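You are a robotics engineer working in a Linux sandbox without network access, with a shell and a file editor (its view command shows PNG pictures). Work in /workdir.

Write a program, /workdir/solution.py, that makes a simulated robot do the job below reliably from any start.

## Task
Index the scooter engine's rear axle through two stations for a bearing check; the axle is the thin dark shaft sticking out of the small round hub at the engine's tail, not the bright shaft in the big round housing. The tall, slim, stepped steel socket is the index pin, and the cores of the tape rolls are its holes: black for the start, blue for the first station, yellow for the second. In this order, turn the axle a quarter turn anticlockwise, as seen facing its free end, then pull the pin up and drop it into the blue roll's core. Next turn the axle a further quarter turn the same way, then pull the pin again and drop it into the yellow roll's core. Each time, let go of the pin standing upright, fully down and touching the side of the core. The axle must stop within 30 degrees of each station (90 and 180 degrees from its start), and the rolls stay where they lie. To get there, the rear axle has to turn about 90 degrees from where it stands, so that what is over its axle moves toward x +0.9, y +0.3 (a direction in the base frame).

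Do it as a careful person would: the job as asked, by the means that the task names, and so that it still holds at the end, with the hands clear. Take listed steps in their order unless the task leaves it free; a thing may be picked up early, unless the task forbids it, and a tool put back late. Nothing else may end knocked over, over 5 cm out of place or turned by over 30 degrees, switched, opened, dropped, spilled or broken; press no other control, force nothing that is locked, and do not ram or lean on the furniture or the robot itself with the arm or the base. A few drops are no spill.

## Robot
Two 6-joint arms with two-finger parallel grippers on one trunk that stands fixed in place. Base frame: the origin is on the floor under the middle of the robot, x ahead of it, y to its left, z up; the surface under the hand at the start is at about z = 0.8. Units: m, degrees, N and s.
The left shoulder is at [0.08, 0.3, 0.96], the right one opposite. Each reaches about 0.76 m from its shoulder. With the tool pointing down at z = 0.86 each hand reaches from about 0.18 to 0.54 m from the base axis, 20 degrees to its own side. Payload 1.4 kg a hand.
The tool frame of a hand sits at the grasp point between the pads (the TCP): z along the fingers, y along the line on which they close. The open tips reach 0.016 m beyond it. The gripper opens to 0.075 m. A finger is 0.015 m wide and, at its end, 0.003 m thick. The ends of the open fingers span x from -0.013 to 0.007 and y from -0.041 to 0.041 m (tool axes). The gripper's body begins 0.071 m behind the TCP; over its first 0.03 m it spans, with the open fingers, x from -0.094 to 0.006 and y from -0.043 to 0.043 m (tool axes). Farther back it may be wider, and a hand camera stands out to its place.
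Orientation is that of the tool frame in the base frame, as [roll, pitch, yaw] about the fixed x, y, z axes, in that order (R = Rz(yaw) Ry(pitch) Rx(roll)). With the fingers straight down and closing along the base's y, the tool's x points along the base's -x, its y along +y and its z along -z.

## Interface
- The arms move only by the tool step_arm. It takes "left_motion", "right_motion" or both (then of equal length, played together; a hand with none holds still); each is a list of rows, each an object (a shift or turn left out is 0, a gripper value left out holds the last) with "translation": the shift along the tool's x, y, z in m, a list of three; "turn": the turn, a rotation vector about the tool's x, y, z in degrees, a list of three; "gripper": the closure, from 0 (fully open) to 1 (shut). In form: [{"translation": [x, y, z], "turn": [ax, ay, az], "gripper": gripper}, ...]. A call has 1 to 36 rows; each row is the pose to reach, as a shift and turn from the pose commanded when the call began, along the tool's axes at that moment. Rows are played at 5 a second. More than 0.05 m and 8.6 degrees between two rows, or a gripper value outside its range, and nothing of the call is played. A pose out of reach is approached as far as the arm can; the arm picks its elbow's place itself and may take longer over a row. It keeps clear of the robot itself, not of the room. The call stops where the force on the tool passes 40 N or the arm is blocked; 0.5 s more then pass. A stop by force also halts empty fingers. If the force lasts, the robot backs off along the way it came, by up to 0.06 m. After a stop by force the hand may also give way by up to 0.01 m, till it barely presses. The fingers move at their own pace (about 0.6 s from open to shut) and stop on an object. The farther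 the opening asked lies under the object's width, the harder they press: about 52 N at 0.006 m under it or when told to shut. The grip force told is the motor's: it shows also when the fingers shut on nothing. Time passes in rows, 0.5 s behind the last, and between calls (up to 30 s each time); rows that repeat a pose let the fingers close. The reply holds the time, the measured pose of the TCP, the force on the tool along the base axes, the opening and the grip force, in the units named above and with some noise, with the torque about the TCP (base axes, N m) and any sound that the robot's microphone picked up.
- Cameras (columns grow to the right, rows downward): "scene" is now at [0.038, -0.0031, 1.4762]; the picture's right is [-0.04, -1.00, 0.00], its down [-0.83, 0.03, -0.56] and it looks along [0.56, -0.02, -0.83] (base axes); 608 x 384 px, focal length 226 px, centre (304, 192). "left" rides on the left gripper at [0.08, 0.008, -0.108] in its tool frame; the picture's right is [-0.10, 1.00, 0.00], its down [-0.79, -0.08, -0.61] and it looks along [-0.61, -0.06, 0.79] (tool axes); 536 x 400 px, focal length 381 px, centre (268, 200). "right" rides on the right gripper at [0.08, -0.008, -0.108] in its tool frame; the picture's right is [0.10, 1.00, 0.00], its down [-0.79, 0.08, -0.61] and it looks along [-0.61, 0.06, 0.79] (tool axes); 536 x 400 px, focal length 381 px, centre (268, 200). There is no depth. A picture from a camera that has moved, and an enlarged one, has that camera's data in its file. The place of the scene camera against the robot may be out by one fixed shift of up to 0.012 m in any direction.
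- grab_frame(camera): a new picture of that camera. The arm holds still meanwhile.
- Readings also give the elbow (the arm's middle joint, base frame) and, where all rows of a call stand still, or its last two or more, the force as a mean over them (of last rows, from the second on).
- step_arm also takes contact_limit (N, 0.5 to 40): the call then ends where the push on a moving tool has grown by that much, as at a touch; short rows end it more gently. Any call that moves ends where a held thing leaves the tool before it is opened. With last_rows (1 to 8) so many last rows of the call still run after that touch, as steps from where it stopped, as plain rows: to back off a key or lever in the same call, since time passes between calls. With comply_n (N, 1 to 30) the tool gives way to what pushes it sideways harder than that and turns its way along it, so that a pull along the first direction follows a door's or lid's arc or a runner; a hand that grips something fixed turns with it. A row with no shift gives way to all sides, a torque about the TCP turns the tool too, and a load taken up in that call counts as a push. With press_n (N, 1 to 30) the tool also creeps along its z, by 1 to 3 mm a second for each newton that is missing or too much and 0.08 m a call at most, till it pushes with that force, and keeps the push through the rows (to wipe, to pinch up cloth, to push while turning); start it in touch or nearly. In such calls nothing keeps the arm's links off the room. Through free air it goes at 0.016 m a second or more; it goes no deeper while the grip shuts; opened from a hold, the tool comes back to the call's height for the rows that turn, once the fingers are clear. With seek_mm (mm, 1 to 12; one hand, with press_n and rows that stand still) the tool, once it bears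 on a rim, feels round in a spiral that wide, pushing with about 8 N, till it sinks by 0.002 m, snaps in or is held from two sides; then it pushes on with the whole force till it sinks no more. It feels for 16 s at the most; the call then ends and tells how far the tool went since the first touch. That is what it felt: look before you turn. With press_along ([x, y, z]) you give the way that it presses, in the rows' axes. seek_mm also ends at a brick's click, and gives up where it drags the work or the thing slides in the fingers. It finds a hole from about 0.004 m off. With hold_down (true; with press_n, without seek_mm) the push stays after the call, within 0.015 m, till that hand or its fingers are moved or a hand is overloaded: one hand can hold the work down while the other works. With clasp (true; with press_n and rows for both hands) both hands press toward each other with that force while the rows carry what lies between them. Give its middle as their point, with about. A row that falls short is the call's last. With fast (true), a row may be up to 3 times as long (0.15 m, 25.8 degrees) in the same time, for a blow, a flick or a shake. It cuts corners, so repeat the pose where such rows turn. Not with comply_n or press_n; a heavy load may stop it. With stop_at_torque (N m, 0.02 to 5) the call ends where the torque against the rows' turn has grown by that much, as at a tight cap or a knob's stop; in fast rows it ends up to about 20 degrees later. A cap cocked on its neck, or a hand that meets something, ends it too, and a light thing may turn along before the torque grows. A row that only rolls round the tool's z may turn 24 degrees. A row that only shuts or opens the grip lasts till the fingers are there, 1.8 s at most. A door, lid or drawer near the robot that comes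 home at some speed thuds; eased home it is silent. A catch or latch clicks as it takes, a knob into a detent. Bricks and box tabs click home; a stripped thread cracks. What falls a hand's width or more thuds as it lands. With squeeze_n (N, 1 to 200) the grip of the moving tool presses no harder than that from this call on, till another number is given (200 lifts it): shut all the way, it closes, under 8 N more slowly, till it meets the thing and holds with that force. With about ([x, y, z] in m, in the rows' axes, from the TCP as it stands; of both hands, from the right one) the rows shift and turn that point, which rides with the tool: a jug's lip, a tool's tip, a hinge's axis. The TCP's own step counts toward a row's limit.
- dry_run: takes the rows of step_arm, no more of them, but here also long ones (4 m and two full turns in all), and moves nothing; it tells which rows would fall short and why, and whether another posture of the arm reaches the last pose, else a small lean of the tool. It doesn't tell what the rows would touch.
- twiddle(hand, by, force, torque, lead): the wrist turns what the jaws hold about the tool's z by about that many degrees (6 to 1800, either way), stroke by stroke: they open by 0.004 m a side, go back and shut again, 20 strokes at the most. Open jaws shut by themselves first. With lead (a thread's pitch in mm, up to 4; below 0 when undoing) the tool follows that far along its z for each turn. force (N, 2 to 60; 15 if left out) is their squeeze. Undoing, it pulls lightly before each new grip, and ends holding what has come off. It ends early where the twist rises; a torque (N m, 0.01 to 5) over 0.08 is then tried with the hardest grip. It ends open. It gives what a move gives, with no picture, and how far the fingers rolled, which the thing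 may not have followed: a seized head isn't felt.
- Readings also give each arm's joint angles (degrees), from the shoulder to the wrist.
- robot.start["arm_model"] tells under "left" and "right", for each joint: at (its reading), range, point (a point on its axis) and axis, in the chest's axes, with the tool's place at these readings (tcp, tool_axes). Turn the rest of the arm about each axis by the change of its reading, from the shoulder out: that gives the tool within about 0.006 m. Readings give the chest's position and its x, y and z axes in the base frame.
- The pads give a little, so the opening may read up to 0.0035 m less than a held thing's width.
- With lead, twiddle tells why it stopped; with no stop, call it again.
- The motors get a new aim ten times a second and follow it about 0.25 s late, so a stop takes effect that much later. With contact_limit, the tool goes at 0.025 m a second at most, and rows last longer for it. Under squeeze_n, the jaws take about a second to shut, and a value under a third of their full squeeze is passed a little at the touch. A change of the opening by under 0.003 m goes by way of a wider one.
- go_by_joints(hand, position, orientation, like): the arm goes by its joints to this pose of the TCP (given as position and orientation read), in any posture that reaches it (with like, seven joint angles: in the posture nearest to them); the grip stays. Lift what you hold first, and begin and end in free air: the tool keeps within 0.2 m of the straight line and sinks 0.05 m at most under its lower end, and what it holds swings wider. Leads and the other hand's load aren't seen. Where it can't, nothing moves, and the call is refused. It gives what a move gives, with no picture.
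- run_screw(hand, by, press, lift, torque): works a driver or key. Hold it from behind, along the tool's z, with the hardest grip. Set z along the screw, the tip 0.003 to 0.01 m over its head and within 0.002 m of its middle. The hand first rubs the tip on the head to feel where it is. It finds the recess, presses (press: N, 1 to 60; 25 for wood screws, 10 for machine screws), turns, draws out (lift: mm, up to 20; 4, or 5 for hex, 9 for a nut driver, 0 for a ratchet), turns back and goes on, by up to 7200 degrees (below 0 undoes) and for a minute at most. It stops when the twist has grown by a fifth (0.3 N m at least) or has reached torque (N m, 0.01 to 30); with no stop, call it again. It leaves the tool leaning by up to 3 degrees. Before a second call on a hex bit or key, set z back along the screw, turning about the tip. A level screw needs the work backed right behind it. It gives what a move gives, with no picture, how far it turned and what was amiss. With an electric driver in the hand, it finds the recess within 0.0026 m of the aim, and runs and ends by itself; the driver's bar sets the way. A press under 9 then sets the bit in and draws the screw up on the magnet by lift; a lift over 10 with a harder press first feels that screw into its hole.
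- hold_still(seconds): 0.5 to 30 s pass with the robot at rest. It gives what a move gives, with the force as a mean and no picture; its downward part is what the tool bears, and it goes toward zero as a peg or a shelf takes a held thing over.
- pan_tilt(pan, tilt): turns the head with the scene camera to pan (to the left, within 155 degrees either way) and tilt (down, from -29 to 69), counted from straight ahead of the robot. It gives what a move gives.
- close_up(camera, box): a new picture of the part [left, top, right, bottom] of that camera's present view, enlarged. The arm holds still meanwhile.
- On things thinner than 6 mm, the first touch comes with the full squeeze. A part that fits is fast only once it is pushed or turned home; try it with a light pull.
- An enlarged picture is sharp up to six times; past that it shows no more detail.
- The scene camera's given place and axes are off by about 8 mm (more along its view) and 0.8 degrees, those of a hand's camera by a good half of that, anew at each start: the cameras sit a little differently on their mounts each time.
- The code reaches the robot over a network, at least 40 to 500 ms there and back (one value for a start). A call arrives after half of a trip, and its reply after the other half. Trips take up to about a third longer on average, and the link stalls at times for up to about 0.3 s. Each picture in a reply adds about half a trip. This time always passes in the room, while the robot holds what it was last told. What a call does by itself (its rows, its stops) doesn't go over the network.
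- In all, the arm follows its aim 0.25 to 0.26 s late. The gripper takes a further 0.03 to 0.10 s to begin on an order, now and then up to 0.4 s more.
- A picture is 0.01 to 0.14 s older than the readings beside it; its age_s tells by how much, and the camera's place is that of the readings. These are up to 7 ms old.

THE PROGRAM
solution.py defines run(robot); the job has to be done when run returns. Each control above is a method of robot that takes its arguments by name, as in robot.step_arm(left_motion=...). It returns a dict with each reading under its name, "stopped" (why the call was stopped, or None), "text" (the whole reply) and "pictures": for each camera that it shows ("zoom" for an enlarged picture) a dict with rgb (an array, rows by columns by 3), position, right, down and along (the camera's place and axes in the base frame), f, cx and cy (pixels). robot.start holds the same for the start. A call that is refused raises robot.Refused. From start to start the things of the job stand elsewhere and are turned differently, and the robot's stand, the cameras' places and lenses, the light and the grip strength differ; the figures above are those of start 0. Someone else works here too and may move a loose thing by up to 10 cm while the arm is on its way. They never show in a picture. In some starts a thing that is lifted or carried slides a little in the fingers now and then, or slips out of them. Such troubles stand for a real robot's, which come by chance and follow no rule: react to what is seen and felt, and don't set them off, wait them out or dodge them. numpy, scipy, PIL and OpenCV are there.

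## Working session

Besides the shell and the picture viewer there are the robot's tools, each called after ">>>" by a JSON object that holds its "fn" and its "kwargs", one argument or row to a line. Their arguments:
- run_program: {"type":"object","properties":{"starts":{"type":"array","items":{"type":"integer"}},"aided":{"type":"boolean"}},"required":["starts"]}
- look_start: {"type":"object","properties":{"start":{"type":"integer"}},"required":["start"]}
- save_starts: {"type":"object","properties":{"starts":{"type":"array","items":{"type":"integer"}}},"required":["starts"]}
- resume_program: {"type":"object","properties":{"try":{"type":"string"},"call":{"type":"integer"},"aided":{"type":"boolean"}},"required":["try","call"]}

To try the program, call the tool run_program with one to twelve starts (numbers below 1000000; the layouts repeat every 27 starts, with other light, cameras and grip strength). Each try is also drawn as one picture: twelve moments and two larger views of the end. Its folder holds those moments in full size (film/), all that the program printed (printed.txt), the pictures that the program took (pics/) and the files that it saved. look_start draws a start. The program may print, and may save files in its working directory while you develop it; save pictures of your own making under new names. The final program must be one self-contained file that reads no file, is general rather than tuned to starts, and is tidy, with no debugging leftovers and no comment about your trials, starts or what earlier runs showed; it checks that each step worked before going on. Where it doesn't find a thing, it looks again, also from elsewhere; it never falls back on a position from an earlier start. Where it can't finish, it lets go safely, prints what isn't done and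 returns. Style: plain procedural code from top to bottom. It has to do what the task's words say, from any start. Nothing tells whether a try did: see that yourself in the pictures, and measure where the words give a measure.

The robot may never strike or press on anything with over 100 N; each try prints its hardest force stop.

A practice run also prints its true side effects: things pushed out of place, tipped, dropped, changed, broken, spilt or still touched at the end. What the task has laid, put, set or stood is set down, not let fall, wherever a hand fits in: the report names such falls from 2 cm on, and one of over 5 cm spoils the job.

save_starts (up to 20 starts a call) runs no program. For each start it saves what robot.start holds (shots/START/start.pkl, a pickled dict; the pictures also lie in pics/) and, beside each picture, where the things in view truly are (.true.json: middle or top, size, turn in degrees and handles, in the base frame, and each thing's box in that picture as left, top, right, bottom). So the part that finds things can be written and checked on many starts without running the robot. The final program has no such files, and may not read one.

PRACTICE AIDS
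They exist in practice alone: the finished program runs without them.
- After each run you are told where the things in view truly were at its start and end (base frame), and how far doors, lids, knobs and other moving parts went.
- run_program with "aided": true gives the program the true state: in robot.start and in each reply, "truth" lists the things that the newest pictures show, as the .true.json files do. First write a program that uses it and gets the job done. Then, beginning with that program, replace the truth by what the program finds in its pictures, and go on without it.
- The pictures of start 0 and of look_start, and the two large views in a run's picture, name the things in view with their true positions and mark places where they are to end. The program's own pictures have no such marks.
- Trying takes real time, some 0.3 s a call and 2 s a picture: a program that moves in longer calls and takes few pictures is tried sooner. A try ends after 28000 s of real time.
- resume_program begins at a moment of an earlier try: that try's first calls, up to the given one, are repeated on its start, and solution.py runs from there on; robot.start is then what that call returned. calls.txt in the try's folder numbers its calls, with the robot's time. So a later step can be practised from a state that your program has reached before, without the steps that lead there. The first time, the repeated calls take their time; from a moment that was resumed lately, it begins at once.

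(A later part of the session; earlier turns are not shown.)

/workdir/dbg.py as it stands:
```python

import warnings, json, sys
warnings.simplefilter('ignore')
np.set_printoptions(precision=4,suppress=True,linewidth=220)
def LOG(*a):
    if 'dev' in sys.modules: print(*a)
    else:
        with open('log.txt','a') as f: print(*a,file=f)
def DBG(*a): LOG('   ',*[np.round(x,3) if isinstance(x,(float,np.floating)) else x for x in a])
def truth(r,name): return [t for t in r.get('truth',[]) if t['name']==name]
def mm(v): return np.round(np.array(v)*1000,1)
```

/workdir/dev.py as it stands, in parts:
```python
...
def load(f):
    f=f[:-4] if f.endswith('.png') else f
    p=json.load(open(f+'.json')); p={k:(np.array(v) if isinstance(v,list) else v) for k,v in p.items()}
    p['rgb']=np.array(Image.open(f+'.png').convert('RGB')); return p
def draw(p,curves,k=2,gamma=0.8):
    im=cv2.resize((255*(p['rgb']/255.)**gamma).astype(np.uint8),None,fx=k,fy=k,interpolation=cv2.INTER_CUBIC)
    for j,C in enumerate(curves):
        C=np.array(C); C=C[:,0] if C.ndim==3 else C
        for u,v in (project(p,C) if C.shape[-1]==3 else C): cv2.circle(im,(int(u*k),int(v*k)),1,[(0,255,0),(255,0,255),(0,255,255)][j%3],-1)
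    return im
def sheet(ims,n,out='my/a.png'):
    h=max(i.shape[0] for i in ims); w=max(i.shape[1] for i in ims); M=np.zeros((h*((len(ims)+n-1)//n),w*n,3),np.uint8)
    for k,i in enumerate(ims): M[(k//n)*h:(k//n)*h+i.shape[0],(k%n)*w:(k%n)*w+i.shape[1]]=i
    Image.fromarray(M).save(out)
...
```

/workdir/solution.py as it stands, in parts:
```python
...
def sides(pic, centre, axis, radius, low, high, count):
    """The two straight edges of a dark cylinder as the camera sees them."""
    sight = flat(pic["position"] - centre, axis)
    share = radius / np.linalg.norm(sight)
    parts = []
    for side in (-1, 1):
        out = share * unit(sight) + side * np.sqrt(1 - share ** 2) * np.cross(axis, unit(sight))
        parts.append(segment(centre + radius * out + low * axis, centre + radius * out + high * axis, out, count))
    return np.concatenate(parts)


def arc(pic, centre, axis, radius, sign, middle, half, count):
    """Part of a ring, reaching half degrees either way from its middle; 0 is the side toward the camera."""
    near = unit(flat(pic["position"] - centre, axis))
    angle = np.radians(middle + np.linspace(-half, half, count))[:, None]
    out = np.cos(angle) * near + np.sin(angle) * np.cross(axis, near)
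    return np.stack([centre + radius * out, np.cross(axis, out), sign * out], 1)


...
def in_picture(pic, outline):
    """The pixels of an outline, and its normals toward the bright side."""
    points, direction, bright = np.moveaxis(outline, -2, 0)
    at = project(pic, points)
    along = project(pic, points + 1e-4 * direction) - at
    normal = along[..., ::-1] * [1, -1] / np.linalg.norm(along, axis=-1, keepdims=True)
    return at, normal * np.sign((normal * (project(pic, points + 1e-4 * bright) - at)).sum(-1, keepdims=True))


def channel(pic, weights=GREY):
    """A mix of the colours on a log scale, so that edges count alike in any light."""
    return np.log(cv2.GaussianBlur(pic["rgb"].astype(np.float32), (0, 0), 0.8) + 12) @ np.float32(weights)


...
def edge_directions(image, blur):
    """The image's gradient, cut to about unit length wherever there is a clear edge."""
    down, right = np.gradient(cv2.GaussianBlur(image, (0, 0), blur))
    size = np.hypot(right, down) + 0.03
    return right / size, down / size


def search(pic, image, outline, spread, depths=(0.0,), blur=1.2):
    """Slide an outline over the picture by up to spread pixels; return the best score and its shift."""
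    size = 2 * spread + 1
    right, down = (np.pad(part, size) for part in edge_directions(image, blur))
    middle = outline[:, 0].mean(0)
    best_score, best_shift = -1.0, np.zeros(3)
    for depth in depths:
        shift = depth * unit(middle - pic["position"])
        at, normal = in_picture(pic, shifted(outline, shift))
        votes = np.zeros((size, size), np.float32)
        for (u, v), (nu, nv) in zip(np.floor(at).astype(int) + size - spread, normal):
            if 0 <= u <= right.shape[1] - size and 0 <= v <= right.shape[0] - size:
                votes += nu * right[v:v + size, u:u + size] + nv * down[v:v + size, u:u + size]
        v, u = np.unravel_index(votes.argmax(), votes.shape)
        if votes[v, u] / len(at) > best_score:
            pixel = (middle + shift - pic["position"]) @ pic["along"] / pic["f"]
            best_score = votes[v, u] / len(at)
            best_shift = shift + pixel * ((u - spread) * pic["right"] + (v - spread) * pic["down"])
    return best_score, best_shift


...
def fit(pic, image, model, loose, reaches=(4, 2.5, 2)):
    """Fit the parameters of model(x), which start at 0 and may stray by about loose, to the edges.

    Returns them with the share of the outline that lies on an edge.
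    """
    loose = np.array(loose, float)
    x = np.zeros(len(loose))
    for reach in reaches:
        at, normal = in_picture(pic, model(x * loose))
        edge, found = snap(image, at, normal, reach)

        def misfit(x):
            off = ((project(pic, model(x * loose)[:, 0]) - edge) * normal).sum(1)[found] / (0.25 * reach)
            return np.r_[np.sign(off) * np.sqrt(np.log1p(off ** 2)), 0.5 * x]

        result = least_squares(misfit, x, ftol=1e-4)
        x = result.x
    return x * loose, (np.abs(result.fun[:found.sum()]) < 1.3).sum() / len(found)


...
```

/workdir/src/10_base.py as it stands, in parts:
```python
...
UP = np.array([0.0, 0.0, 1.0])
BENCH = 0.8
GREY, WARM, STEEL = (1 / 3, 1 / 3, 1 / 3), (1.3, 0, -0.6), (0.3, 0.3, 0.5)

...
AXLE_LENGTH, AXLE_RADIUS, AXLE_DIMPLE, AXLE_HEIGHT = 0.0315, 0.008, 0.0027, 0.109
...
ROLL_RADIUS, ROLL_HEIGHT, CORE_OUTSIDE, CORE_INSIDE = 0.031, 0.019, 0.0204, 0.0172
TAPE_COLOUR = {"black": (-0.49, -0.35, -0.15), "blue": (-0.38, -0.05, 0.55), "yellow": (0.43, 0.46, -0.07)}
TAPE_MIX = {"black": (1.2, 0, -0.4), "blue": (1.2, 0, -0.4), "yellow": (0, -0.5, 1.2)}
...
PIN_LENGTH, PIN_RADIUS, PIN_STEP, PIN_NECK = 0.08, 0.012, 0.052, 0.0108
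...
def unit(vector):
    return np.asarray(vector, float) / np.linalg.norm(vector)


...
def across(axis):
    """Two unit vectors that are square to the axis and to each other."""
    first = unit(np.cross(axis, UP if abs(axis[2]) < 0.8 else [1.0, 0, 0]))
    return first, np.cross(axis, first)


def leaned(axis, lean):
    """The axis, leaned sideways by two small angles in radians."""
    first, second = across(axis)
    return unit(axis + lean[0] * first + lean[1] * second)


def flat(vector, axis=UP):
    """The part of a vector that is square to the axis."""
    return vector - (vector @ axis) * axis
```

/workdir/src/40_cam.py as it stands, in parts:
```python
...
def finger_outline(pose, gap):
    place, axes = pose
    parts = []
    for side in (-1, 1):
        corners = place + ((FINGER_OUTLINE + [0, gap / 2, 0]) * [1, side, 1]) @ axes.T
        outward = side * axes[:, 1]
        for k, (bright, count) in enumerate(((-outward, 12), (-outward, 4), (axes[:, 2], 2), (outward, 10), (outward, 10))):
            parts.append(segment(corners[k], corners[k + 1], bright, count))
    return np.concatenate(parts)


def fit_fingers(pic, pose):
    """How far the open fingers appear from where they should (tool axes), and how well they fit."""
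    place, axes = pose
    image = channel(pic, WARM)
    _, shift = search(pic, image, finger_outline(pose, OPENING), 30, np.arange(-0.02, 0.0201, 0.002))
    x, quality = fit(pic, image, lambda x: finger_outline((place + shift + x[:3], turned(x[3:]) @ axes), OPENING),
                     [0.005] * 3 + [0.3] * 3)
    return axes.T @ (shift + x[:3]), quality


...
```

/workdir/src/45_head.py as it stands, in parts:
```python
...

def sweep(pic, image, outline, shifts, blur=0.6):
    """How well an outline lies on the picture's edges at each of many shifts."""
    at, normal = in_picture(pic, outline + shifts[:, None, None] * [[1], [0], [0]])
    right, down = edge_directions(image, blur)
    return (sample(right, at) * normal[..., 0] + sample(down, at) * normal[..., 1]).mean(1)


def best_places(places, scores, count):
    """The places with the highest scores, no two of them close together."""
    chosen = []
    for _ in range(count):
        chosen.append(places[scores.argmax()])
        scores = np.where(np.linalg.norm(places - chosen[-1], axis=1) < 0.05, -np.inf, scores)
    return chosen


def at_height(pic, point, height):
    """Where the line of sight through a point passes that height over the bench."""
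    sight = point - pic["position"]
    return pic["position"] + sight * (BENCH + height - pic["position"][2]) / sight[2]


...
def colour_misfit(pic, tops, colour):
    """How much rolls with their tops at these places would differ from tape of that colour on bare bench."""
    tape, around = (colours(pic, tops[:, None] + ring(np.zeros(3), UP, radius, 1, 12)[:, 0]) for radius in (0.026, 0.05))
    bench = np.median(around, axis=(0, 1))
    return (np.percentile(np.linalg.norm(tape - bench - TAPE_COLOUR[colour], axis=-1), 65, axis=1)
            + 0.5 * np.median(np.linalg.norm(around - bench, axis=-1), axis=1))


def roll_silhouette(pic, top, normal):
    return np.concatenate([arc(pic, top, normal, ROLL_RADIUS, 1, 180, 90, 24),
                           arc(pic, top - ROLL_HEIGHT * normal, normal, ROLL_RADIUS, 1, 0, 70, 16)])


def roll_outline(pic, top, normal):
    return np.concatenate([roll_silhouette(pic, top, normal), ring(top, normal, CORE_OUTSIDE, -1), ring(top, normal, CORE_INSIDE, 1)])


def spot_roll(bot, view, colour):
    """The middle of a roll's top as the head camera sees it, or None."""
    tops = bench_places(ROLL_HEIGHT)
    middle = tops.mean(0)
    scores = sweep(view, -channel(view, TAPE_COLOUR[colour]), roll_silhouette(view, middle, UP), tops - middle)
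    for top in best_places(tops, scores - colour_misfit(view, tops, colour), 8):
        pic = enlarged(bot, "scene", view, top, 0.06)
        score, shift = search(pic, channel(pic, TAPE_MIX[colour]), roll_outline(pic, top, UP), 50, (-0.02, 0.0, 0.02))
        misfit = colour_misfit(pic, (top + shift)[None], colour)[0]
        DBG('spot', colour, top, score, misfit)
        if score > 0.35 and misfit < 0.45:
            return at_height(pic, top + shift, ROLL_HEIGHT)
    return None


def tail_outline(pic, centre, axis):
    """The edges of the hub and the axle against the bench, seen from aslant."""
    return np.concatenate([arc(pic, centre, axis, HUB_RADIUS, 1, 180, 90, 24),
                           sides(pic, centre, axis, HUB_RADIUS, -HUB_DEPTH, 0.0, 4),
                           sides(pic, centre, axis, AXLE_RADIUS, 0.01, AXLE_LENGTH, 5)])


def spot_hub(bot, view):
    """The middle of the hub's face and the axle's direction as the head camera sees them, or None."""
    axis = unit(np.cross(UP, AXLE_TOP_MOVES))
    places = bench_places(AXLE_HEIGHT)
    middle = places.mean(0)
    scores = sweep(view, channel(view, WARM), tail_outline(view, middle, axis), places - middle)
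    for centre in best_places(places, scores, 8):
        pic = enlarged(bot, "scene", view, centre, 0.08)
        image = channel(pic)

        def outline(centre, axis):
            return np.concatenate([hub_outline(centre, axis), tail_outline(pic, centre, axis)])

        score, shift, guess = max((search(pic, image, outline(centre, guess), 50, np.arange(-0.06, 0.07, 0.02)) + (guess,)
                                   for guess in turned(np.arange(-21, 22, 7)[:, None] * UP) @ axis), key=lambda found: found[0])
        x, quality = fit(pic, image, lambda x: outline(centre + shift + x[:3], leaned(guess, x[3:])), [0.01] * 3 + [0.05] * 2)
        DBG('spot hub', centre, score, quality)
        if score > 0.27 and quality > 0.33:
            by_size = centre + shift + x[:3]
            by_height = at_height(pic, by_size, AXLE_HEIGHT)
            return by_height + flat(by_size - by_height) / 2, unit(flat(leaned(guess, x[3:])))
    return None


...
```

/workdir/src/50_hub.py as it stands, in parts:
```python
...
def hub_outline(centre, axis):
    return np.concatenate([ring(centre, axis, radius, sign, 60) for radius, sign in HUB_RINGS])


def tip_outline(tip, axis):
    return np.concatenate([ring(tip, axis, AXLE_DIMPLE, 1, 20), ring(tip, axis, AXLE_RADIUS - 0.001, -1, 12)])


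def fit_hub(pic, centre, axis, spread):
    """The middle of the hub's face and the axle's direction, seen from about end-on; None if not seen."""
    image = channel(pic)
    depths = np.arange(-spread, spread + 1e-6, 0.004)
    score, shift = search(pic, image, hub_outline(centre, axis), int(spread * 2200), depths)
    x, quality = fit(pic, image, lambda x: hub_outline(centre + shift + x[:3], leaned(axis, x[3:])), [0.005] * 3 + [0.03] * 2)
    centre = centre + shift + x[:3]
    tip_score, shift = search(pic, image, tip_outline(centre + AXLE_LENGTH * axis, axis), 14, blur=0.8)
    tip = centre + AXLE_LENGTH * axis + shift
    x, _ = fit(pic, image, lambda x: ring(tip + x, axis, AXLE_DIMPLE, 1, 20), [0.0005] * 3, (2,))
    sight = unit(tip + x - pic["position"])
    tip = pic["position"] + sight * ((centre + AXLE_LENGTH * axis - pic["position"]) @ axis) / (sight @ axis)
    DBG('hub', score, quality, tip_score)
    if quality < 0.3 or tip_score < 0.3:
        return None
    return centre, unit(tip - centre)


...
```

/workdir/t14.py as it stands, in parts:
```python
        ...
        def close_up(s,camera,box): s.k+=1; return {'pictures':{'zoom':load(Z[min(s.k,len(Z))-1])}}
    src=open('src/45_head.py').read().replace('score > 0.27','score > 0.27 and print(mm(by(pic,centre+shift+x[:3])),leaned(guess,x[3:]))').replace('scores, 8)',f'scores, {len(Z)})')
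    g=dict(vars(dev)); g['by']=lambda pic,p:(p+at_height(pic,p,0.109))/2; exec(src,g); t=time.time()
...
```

View /workdir/my/a.png

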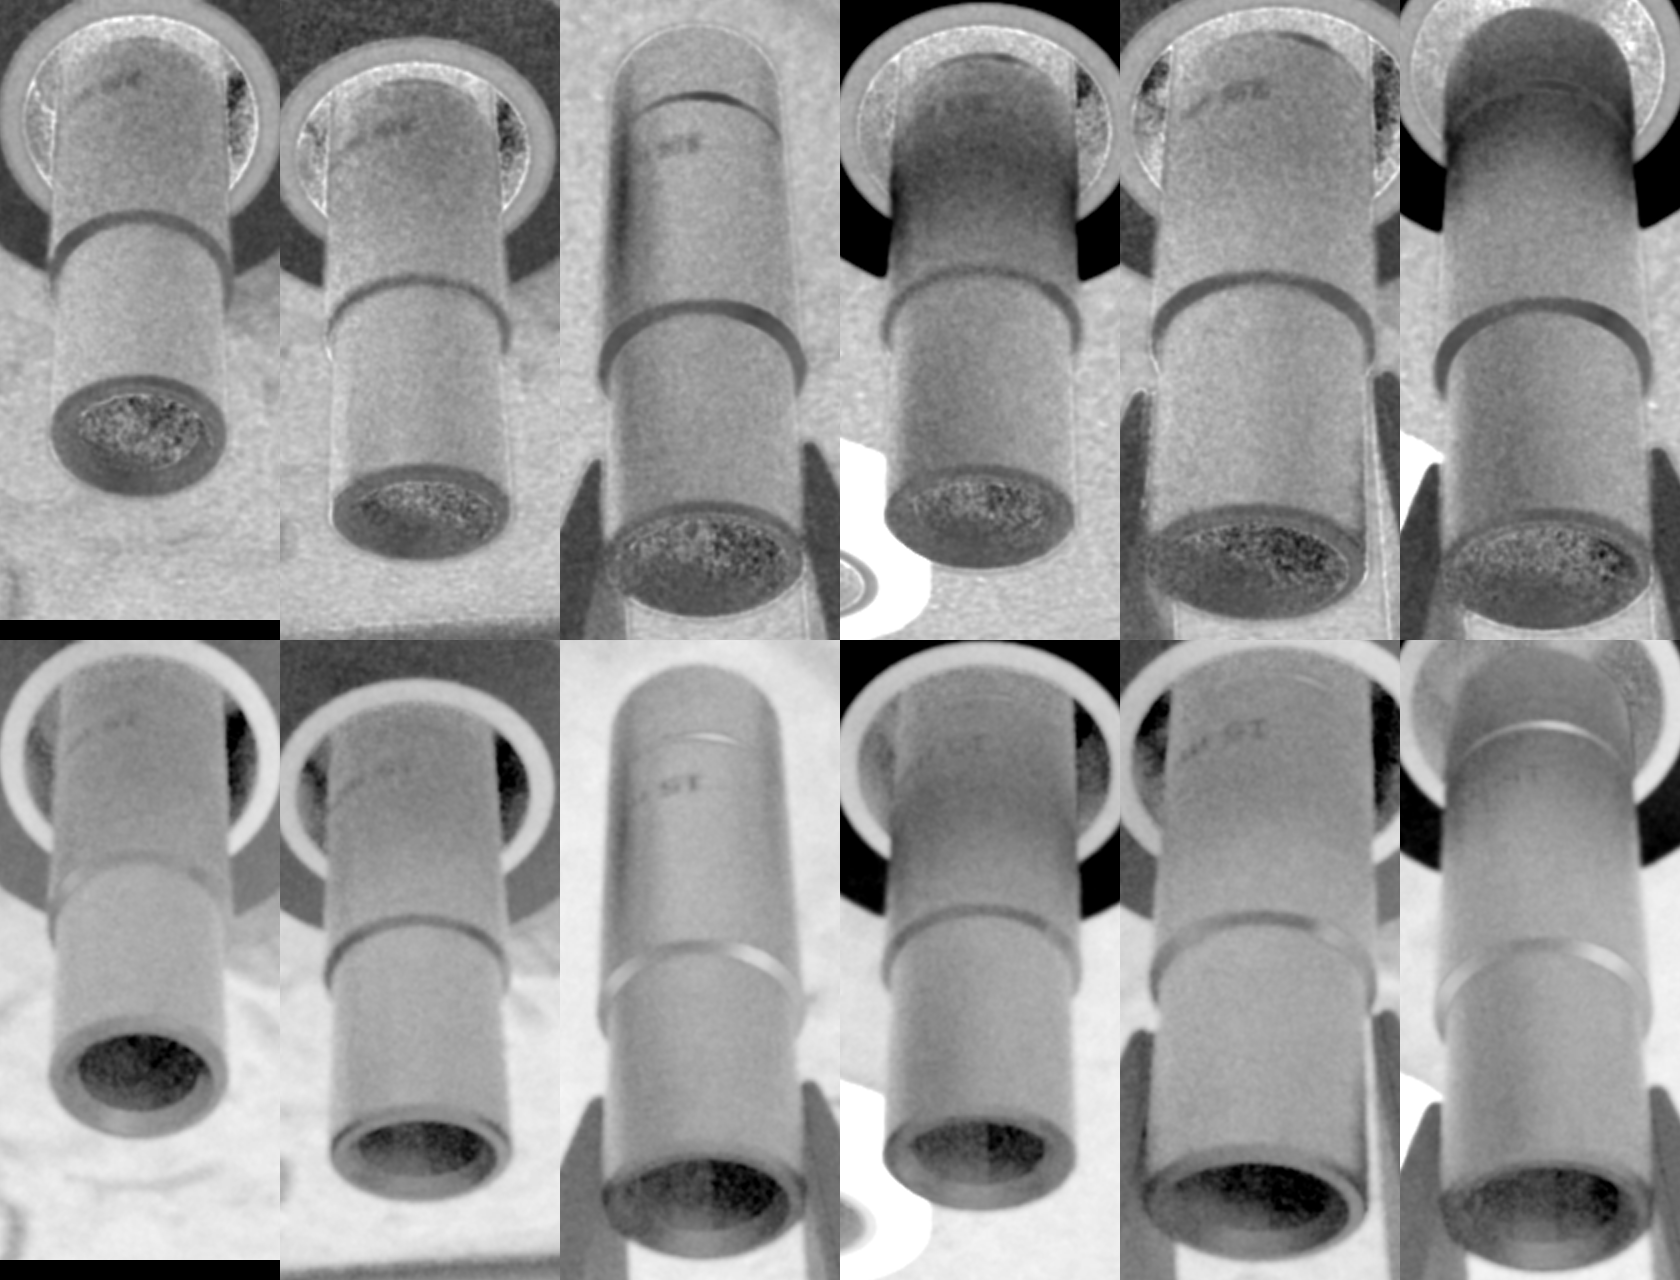

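```bash
cd /workdir && mkdir -p bak && cp -r src bak/src_a && cat > src/20_fit.py <<'E'
# ---------------------------------------------------------------------------------- fitting outlines
# An outline is an array of edge samples. Each has its place, its direction, the way to its bright
# side, and the mix of colours in which that side is the bright one.

def project(pic, points):
    offset = points - pic["position"]
    depth = offset @ pic["along"]
    return np.stack([pic["cx"] + pic["f"] * (offset @ pic["right"]) / depth,
                     pic["cy"] + pic["f"] * (offset @ pic["down"]) / depth], -1)


def edges(points, directions, bright, mix):
    return np.stack(np.broadcast_arrays(points, directions, bright, mix), 1)


def ring(centre, axis, radius, sign, count, mix):
    first, second = across(axis)
    angle = np.arange(count)[:, None] * 2 * np.pi / count
    out = np.cos(angle) * first + np.sin(angle) * second
    return edges(centre + radius * out, np.cross(axis, out), sign * out, mix)


def arc(pic, centre, axis, radius, sign, middle, half, count, mix):
    """Part of a ring, reaching half degrees either way from its middle; 0 is the side toward the camera."""
    near = unit(flat(pic["position"] - centre, axis))
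    angle = np.radians(middle + np.linspace(-half, half, count))[:, None]
    out = np.cos(angle) * near + np.sin(angle) * np.cross(axis, near)
    return edges(centre + radius * out, np.cross(axis, out), sign * out, mix)


def segment(start, end, bright, count, mix):
    return edges(start + (np.arange(count)[:, None] + 0.5) / count * (end - start), unit(end - start), bright, mix)


def sides(pic, centre, axis, radius, low, high, count, mix):
    """The two straight edges of a dark cylinder as the camera sees them."""
    sight = flat(pic["position"] - centre, axis)
    share = radius / np.linalg.norm(sight)
    parts = []
    for side in (-1, 1):
        out = share * unit(sight) + side * np.sqrt(1 - share ** 2) * np.cross(axis, unit(sight))
        parts.append(segment(centre + radius * out + low * axis, centre + radius * out + high * axis, out, count, mix))
    return np.concatenate(parts)


def shifted(outline, shift):
    """An outline moved by a shift, or copies of it moved by each of several."""
    return outline + shift[..., None, None, :] * [[1], [0], [0], [0]]


def in_picture(pic, outline):
    """The pixels of an outline, and its normals toward the bright side."""
    points, direction, bright, _ = np.moveaxis(outline, -2, 0)
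    at = project(pic, points)
    along = project(pic, points + 1e-4 * direction) - at
    normal = along[..., ::-1] * [1, -1] / np.linalg.norm(along, axis=-1, keepdims=True)
    return at, normal * np.sign((normal * (project(pic, points + 1e-4 * bright) - at)).sum(-1, keepdims=True))


def channel(pic, mix):
    """A mix of the colours on a log scale, so that edges count alike in any light."""
    if "log" not in pic:
        pic["log"] = np.log(cv2.GaussianBlur(pic["rgb"].astype(np.float32), (0, 0), 0.8) + 12)
    return pic["log"] @ np.float32(mix)


def by_colour(pic, outline):
    """Each image that an outline needs, with the samples that show in it."""
    return [(channel(pic, mix), (outline[:, 3] == mix).all(1)) for mix in np.unique(outline[:, 3], axis=0)]


def sample(image, at):
    return ndimage.map_coordinates(image, [at[..., 1] - 0.5, at[..., 0] - 0.5], order=1, mode="nearest")


def edge_directions(image, blur):
    """The image's gradient, cut to about unit length wherever there is a clear edge."""
    down, right = np.gradient(cv2.GaussianBlur(image, (0, 0), blur))
    size = np.hypot(right, down) + 0.03
    return right / size, down / size


def sweep(pic, outline, shifts, blur=0.6):
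    """How well an outline lies on the picture's edges at each of many shifts."""
    scores = np.zeros(len(shifts))
    for image, part in by_colour(pic, outline):
        at, normal = in_picture(pic, shifted(outline[part], shifts))
        right, down = (np.pad(each[1:-1, 1:-1], 1) for each in edge_directions(image, blur))
        scores += (sample(right, at) * normal[..., 0] + sample(down, at) * normal[..., 1]).sum(1)
    return scores / len(outline)


def search(pic, outline, spread, depths=(0.0,), blur=1.2):
    """Slide an outline over the picture by up to spread pixels; return the best score and its shift."""
    size = 2 * spread + 1
    layers = [(*(np.pad(each, size) for each in edge_directions(image, blur)), part) for image, part in by_colour(pic, outline)]
    middle = outline[:, 0].mean(0)
    best_score, best_shift = -1.0, np.zeros(3)
    for depth in depths:
        shift = depth * unit(middle - pic["position"])
        at, normal = in_picture(pic, shifted(outline, shift))
        votes = np.zeros((size, size), np.float32)
        for right, down, part in layers:
            for (u, v), (nu, nv) in zip(np.floor(at[part]).astype(int) + size - spread, normal[part]):
                if 0 <= u <= right.shape[1] - size and 0 <= v <= right.shape[0] - size:
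                    votes += nu * right[v:v + size, u:u + size] + nv * down[v:v + size, u:u + size]
        v, u = np.unravel_index(votes.argmax(), votes.shape)
        if votes[v, u] / len(at) > best_score:
            pixel = (middle + shift - pic["position"]) @ pic["along"] / pic["f"]
            best_score = votes[v, u] / len(at)
            best_shift = shift + pixel * ((u - spread) * pic["right"] + (v - spread) * pic["down"])
    return best_score, best_shift


def snap(pic, outline, reach):
    """For each sample the steepest rising edge within reach pixels, its normal, and whether there is one."""
    at, normal = in_picture(pic, outline)
    steps = np.arange(-reach - 0.5, reach + 0.6, 0.25)
    profile = np.zeros((len(at), len(steps)))
    for image, part in by_colour(pic, outline):
        profile[part] = sample(image, at[part, None] + steps[:, None] * normal[part, None])
    slope = profile[:, 4:] - profile[:, :-4]
    peak = slope.argmax(1)
    inner = np.clip(peak, 2, slope.shape[1] - 3)
    low, top, high = (slope[np.arange(len(at)), inner + k] for k in (-2, 0, 2))
    fine = 0.25 * np.clip((high - low) / np.maximum(2 * top - low - high, 1e-6), -1, 1)
    inside = ((at > 2) & (at < np.array(pic["rgb"].shape[1::-1]) - 2)).all(1)
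    return at + (steps[2:-2][inner] + fine)[:, None] * normal, normal, inside & (peak == inner) & (top > 0.03)


def fit(pic, model, loose, reaches=(4, 2.5, 2)):
    """Fit the parameters of model(x), which start at 0 and may stray by about loose, to the edges.

    Returns them with the share of the outline that lies on an edge.
    """
    loose = np.array(loose, float)
    x = np.zeros(len(loose))
    for reach in reaches:
        edge, normal, found = snap(pic, model(x * loose), reach)

        def misfit(x):
            off = ((project(pic, model(x * loose)[:, 0]) - edge) * normal).sum(1)[found] / (0.25 * reach)
            return np.r_[np.sign(off) * np.sqrt(np.log1p(off ** 2)), 0.5 * x]

        result = least_squares(misfit, x, ftol=1e-4)
        x = result.x
    return x * loose, (np.abs(result.fun[:found.sum()]) < 1.3).sum() / len(found)


E
python3 - <<'E'
import re
def sub(f,*pairs):
    s=open(f).read()
    for a,b in zip(pairs[::2],pairs[1::2]):
        assert s.count(a)==1,(f,a,s.count(a)); s=s.replace(a,b)
    open(f,'w').write(s)
sub('src/10_base.py','GREY, WARM, STEEL = (1 / 3, 1 / 3, 1 / 3), (1.3, 0, -0.6), (0.3, 0.3, 0.5)','GREY, WARM, TINT = (1 / 3, 1 / 3, 1 / 3), (1.3, 0, -0.6), (1.6, 0, -1.6)')
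sub('src/40_cam.py','bright, count))\n','bright, count, WARM))\n',
'''    image = channel(pic, WARM)
    _, shift = search(pic, image, finger''','''    _, shift = search(pic, finger''','fit(pic, image, lambda','fit(pic, lambda')
s=open('src/45_head.py').read()
a=s.index('def sweep'); b=s.index('def best_places'); open('src/45_head.py','w').write(s[:a]+s[b:])
sub('src/45_head.py','ring(np.zeros(3), UP, radius, 1, 12)','ring(np.zeros(3), UP, radius, 1, 12, GREY)',
'''def roll_silhouette(pic, top, normal):
    return np.concatenate([arc(pic, top, normal, ROLL_RADIUS, 1, 180, 90, 24),
                           arc(pic, top - ROLL_HEIGHT * normal, normal, ROLL_RADIUS, 1, 0, 70, 16)])
''','''def roll_silhouette(pic, top, normal, mix):
    return np.concatenate([arc(pic, top, normal, ROLL_RADIUS, 1, 180, 90, 24, mix),
                           arc(pic, top - ROLL_HEIGHT * normal, normal, ROLL_RADIUS, 1, 0, 70, 16, mix)])
''',
'''def roll_outline(pic, top, normal):
    return np.concatenate([roll_silhouette(pic, top, normal), ring(top, normal, CORE_OUTSIDE, -1), ring(top, normal, CORE_INSIDE, 1)])
''','''def roll_outline(pic, top, normal, colour):
    mix = TAPE_MIX[colour]
    return np.concatenate([roll_silhouette(pic, top, normal, mix),
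                           ring(top, normal, CORE_OUTSIDE, -1, 48, mix), ring(top, normal, CORE_INSIDE, 1, 48, mix)])
''',
'sweep(view, -channel(view, TAPE_COLOUR[colour]), roll_silhouette(view, middle, UP), tops - middle)','sweep(view, roll_silhouette(view, middle, UP, np.negative(TAPE_COLOUR[colour])), tops - middle)',
'search(pic, channel(pic, TAPE_MIX[colour]), roll_outline(pic, top, UP), 50','search(pic, roll_outline(pic, top, UP, colour), 50',
'def tail_outline(pic, centre, axis):','def tail_outline(pic, centre, axis, mix):','180, 90, 24),\n                           sides','180, 90, 24, mix),\n                           sides','0.0, 4)','0.0, 4, mix)','AXLE_LENGTH, 5)','AXLE_LENGTH, 5, mix)',
'sweep(view, channel(view, WARM), tail_outline(view, middle, axis), places','sweep(view, tail_outline(view, middle, axis, WARM), places',
'        image = channel(pic)\n','','tail_outline(pic, centre, axis)])','tail_outline(pic, centre, axis, GREY)])','search(pic, image, outline','search(pic, outline','fit(pic, image, lambda','fit(pic, lambda')
sub('src/50_hub.py','sign, 60)','sign, 60, GREY)','ring(tip, axis, AXLE_DIMPLE, 1, 20)','ring(tip, axis, AXLE_DIMPLE, 1, 20, GREY)','-1, 12)','-1, 12, GREY)','    image = channel(pic)\n','',
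'search(pic, image, hub_','search(pic, hub_','fit(pic, image, lambda x: hub','fit(pic, lambda x: hub','search(pic, image, tip_','search(pic, tip_','fit(pic, image, lambda x: ring(tip + x, axis, AXLE_DIMPLE, 1, 20)','fit(pic, lambda x: ring(tip + x, axis, AXLE_DIMPLE, 1, 20, GREY)')
E
cat > src/60_pin.py <<'E'
# ---------------------------------------------------------------------------------- the pin and the rolls

def fit_roll(pic, colour, top, normal, spread):
    """The middle of a roll's top and its upward direction in a hand's picture; None if not seen."""
    pixels = int(spread * pic["f"] / np.linalg.norm(top - pic["position"])) + 2
    depths = np.linspace(-1, 1, 9) * min(spread, 0.03)
    score, shift = search(pic, roll_outline(pic, top, normal, colour), pixels, depths, 1.5)
    x, quality = fit(pic, lambda x: roll_outline(pic, top + shift + x[:3], leaned(normal, x[3:]), colour),
                     [0.005] * 3 + [0.05] * 2, (6, 3, 2))
    top, normal = top + shift + x[:3], leaned(normal, x[3:])
    DBG('roll', colour, score, quality, mm(top), np.degrees(normal[:2]).round(1))
    return (top, normal) if quality > 0.4 else None

E
cat > t16.py <<'E'
from dev import *
P='runs/014_start0/pics/'
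def outline(pic,foot,axis,d,low):
    zs,zn,rn,zt,rb,rf,zf,rbody=d
    top=foot+PIN_LENGTH*axis
    parts=[sides(pic,foot,axis,rbody,low+0.002,zs-0.001,20,WARM),sides(pic,foot,axis,rn,zn+0.002,PIN_LENGTH-0.003,10,WARM),
      arc(pic,foot+zs*axis,axis,rbody,1,0,75,16,TINT),arc(pic,foot+zn*axis,axis,rn,-1,0,70,16,TINT),
      arc(pic,foot+zt*axis,axis,rn,1,0,75,16,TINT),arc(pic,top,axis,rb,1,0,55,12,GREY),arc(pic,top,axis,rf,1,180,50,14,WARM)]
    if low==0: parts.append(arc(pic,foot+zf*axis,axis,rbody,1,0,75,20,WARM))
    return np.concatenate(parts)
d0=np.array([0.052,0.053,0.0108,0.0793,0.0088,0.0102,0.0005,0.012])
ims=[]
for f,foot,low in (('013_zoom',(454.6,47.1,800.5),0.022),('018_zoom',(453.5,46.1,801),0.022),('074_zoom',(349.3,-41.4,802),0.022),('028_zoom',(453,45,836),0),('031_zoom',(405,5,834),0),('038_zoom',(349.6,-42,822),0)):
    pic=load(P+f); foot=np.array(foot)/1000; n=unit([-0.033,-0.005,1])
    best=max((search(pic,outline(pic,foot,a,d0,low),50,np.arange(-0.008,0.0081,0.002),1.5)+(a,) for a in [leaned(n,[i,j]) for i in (-.02,0,.02) for j in (-.02,0,.02)]),key=lambda r:r[0])
    foot=foot+best[1]; n=best[2]
    x,q=fit(pic,lambda x:outline(pic,foot+x[:3],leaned(n,x[3:5]),d0,low),[0.003]*3+[0.03]*2,(6,4,3))
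    foot=foot+x[:3]; n=leaned(n,x[3:5]); print(f,round(best[0],2),round(q,2),mm(foot),np.degrees(n[:2]).round(1))
    x,q=fit(pic,lambda x:outline(pic,foot+x[:3],leaned(n,x[3:5]),d0+x[5:],low),[0.003]*3+[0.03]*2+[0.001,0.001,0.0003,0.0005,0.0005,0.0005,0.0002,1e-6],(5,3,2))
    print('      ',round(q,2),mm(foot+x[:3]),np.degrees(leaned(n,x[3:5])[:2]).round(1),np.round((d0+x[5:])*1000,2))
    C=outline(pic,foot,n,d0,low); u,v=project(pic,foot+0.05*n).astype(int)
    im=np.pad(draw(pic,[C],3,0.6),((200,200),(0,0),(0,0))); ims.append(im[200+3*(v-160):200+3*(v+160),3*(u-65):3*(u+65)])
sheet(ims,6)
E
python3 t16.py
```

```text
013_zoom 0.46 0.73 [457.8  47.1 804.1] [-1.6 -0.7]
       0.71 [456.2  48.7 805.6] [-1.4 -1.2] [52.68 53.73 10.62 78.96  8.64 10.05  0.5  12.  ]
018_zoom 0.56 0.71 [456.9  46.6 805.2] [-1.6 -1.1]
       0.68 [460.4  44.  803.1] [-1.8 -0.8] [50.57 51.66 11.21 79.08  9.08 10.34  0.5  12.  ]
074_zoom 0.51 0.78 [353.3 -43.2 805.7] [-1.7 -0.2]
       0.71 [352.7 -42.4 807.1] [-2.1  0.3] [52.74 53.07 10.63 79.12  8.77  9.52  0.5  12.  ]
028_zoom 0.43 0.68 [456.   45.4 839.2] [-1.7 -0.4]
       0.69 [455.1  46.1 840.8] [-2.4  0.1] [52.47 53.47 10.57 79.09  8.63  8.73  0.53 12.  ]
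031_zoom 0.6 0.85 [406.3   5.1 837.6] [-1.2 -0.4]
       0.89 [405.9   5.6 838.9] [-1.7  0.2] [52.4  53.52 10.58 79.14  8.72  9.61  0.41 12.  ]
038_zoom 0.4 0.69 [352.2 -43.3 827.7] [-2.3  1. ]
       0.66 [351.5 -42.1 829.6] [-3.   1.8] [52.58 53.63 10.52 79.4   8.3   9.64  0.58 12.  ]
```

View /workdir/my/a.png

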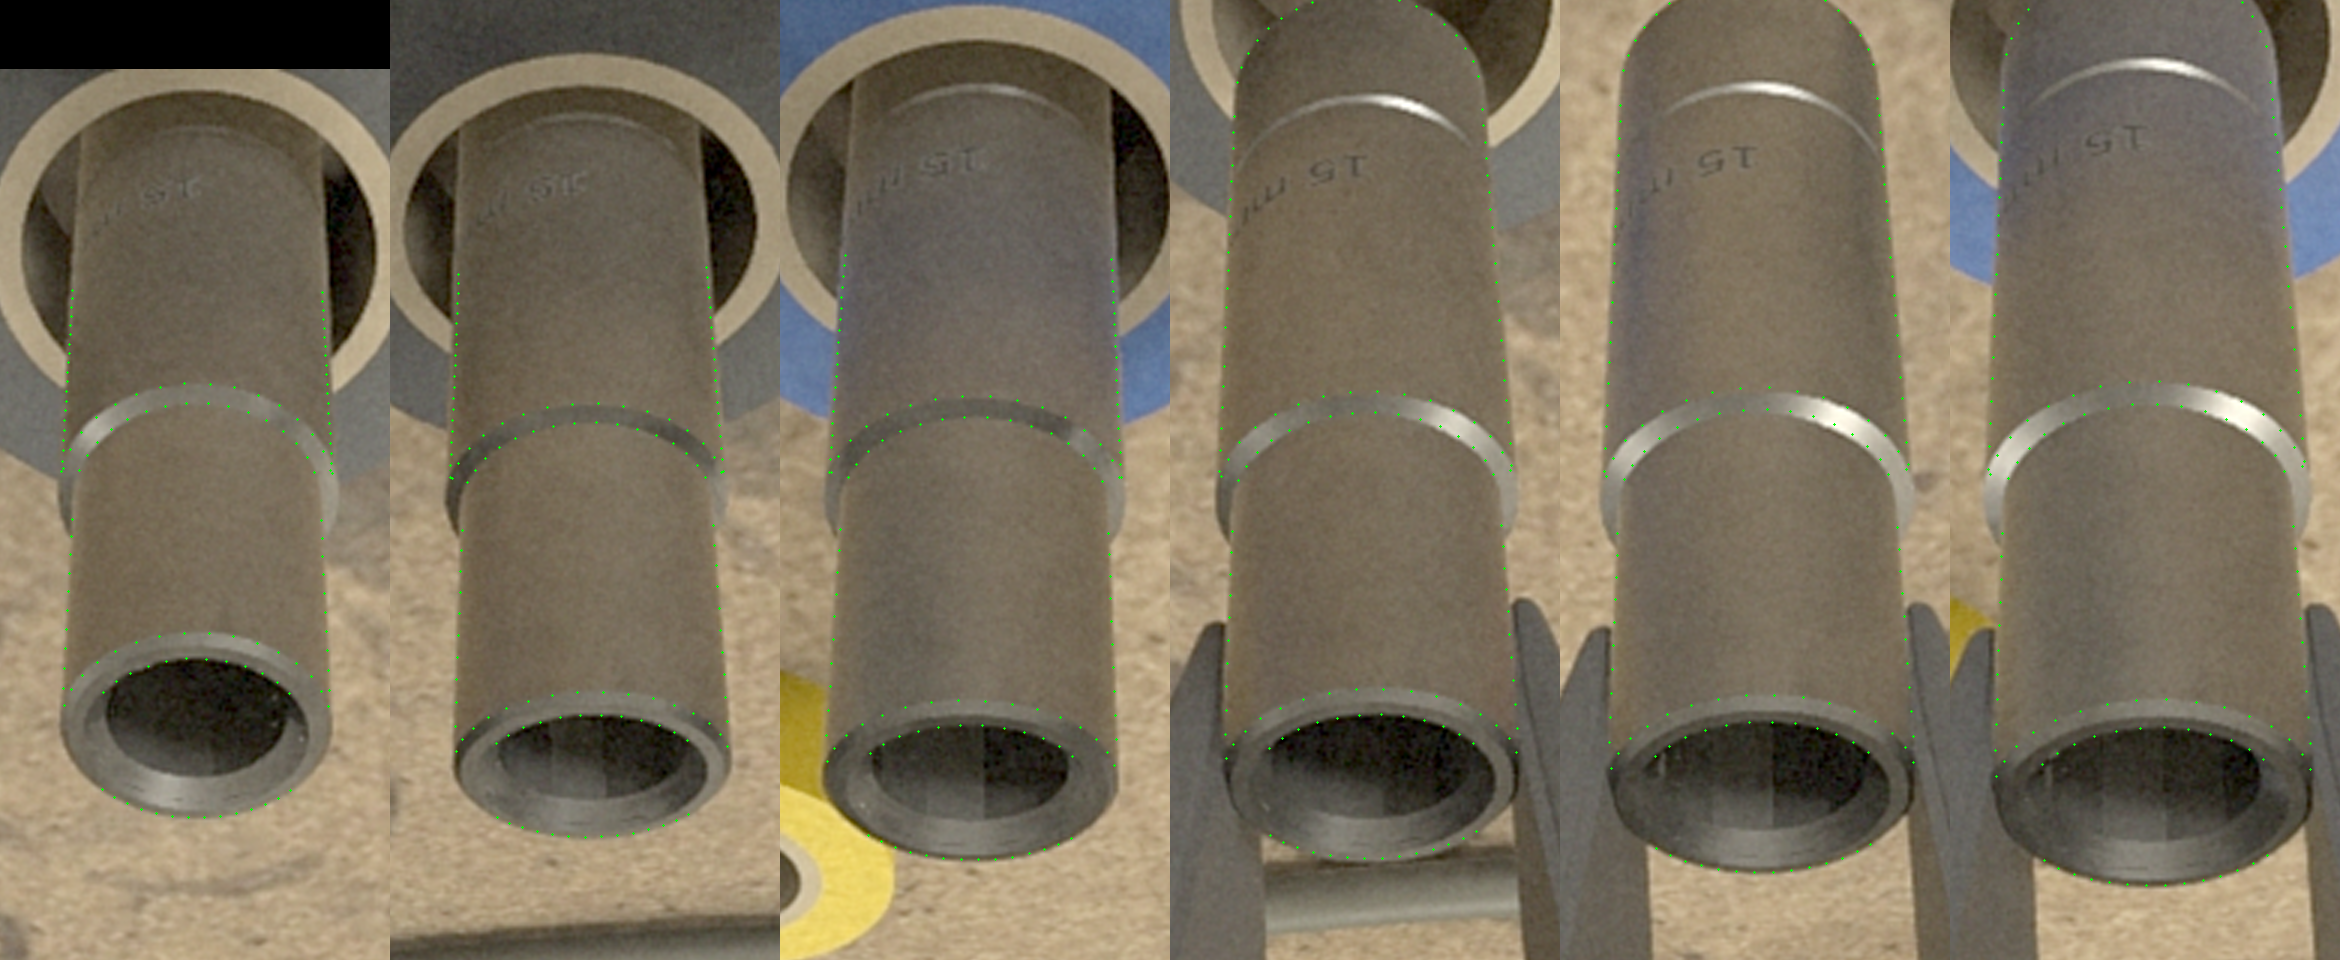

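```bash
cd /workdir && cat > t17.py <<'E'
from dev import *
P='runs/014_start0/pics/'
def outline(pic,foot,axis,d,low):
    zs,zn,rn,zt,rb,rf,zf,rbody=d[:8]
    top=foot+PIN_LENGTH*axis
    parts=[sides(pic,foot,axis,rn,zn+0.004,PIN_LENGTH-0.003,14,WARM),
      arc(pic,foot+zs*axis,axis,rbody,1,0,80,24,TINT),arc(pic,foot+zn*axis,axis,rn,-1,0,70,16,TINT),
      arc(pic,foot+zt*axis,axis,rn,1,0,75,16,TINT),arc(pic,top,axis,rb,1,0,55,12,GREY),arc(pic,top,axis,rf,1,180,40,14,WARM)]
    if low==0: parts+=[arc(pic,foot+zf*axis,axis,rbody,1,0,75,20,WARM),sides(pic,foot,axis,rbody,low+0.002,zs-0.001,20,WARM)]
    else: parts.append(sides(pic,foot,axis,rbody,0.022,zs-0.001,20,(-1,0,1)))
    return np.concatenate(parts)
def rollo(pic,top,n,d,colour):
    mix=TAPE_MIX[colour]; co,ci,h=d[8:11]
    return np.concatenate([arc(pic,top,n,ROLL_RADIUS,1,s*125,35,14,mix) for s in (1,-1)]+[arc(pic,top,n,co,-1,0,135,48,mix),arc(pic,top,n,ci,1,0,130,48,mix),arc(pic,top-h*n,n,ROLL_RADIUS,1,0,70,16,mix)])
d=np.array([0.0525,0.0535,0.0108,0.0791,0.0088,0.0099,0.0005,0.012,CORE_OUTSIDE,CORE_INSIDE,0.019])
ims=[]
for f,top in (('010_left',(455.8,47.6,819.6)),('013_zoom',(454.6,47.1,819.5)),('015_zoom',(453.1,45.8,819.3)),('018_zoom',(453.5,46.1,820.1))):
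    pic=load(P+f); top=np.array(top)/1000; n=unit([-0.033,-0.01,1])
    m=lambda x,dd:rollo(pic,top+x[:3],leaned(n,x[3:5]),dd,'black')
    x,q=fit(pic,lambda x:m(x,d),[0.003]*3+[0.03]*2,(4,3,2)); print(f,'roll',round(q,2),mm(top+x[:3]),np.degrees(leaned(n,x[3:5])[:2]).round(1))
    x,q=fit(pic,lambda x:m(x,d+np.r_[np.zeros(8),x[5:]]),[0.003]*3+[0.03]*2+[0.0005]*2+[1e-6],(4,3,2)); print('   free',round(q,2),mm(top+x[:3]),np.degrees(leaned(n,x[3:5])[:2]).round(1),np.round((d[8:]+x[5:])*1000,2))
    top=top+x[:3]; n=leaned(n,x[3:5]); dd=d+np.r_[np.zeros(8),x[5:]]
    m=lambda x:np.concatenate([rollo(pic,top+x[:3],leaned(n,x[3:5]),dd,'black'),outline(pic,top+x[:3]-0.019*leaned(n,x[3:5]),leaned(n,x[3:5]),dd+np.r_[x[5:],0,0,0],0.02)])
    x,q=fit(pic,m,[0.003]*3+[0.03]*2+[0.002,0.002,0.0005,0.001,0.001,0.001,0.0002,0.0005],(8,6,4,3,2))
    print('   joint',round(q,2),mm(top+x[:3]),np.degrees(leaned(n,x[3:5])[:2]).round(1),np.round((dd[:8]+x[5:])*1000,2))
    C=m(x); u,v=project(pic,top+0.022*n).astype(int)
    im=np.pad(draw(pic,[C],3,0.6),((500,200),(0,0),(0,0))); ims.append(im[500+3*(v-170):500+3*(v+180),3*(u-115):3*(u+115)])
sheet(ims[1:],3)
E
python3 t17.py
```

```text
010_left roll 0.71 [457.3  48.5 824.8] [-1.4 -0.9]
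   free 0.74 [457.6  48.3 824.1] [-2.7 -0.1] [20.65 16.88 19.  ]
   joint 0.74 [457.5  48.4 824.4] [-2.1 -0.5] [52.97 53.94 10.47 79.33  7.66  5.43  0.5  12.1 ]
013_zoom roll 0.49 [456.5  47.6 823.8] [-1.7 -0.2]
   free 0.55 [456.7  47.5 823.5] [-1.7 -0.1] [20.57 17.14 19.  ]
   joint 0.79 [456.5  47.7 824.1] [-1.8 -0.8] [52.67 53.59 10.64 79.24  8.41 10.2   0.5  12.14]
015_zoom roll 0.14 [451.   46.8 822.2] [-2.  -3.5]
   free 0.11 [452.   45.9 820.8] [-1.8 -2.1] [20.53 17.4  19.  ]
   joint 0.29 [454.6  46.3 823.7] [-4.9 -1.1] [54.96 51.76 10.41 78.35 10.07  7.62  0.5  12.51]
018_zoom roll 0.14 [453.8  46.1 820.3] [-0.7 -0.7]
   free 0.12 [454.3  45.8 818.4] [-3.1  1. ] [20.32 17.46 19.  ]
   joint 0.24 [452.7  47.9 823.4] [-7.4  4.3] [54.68 53.08  9.7  80.8   8.8   9.76  0.5  11.91]
```

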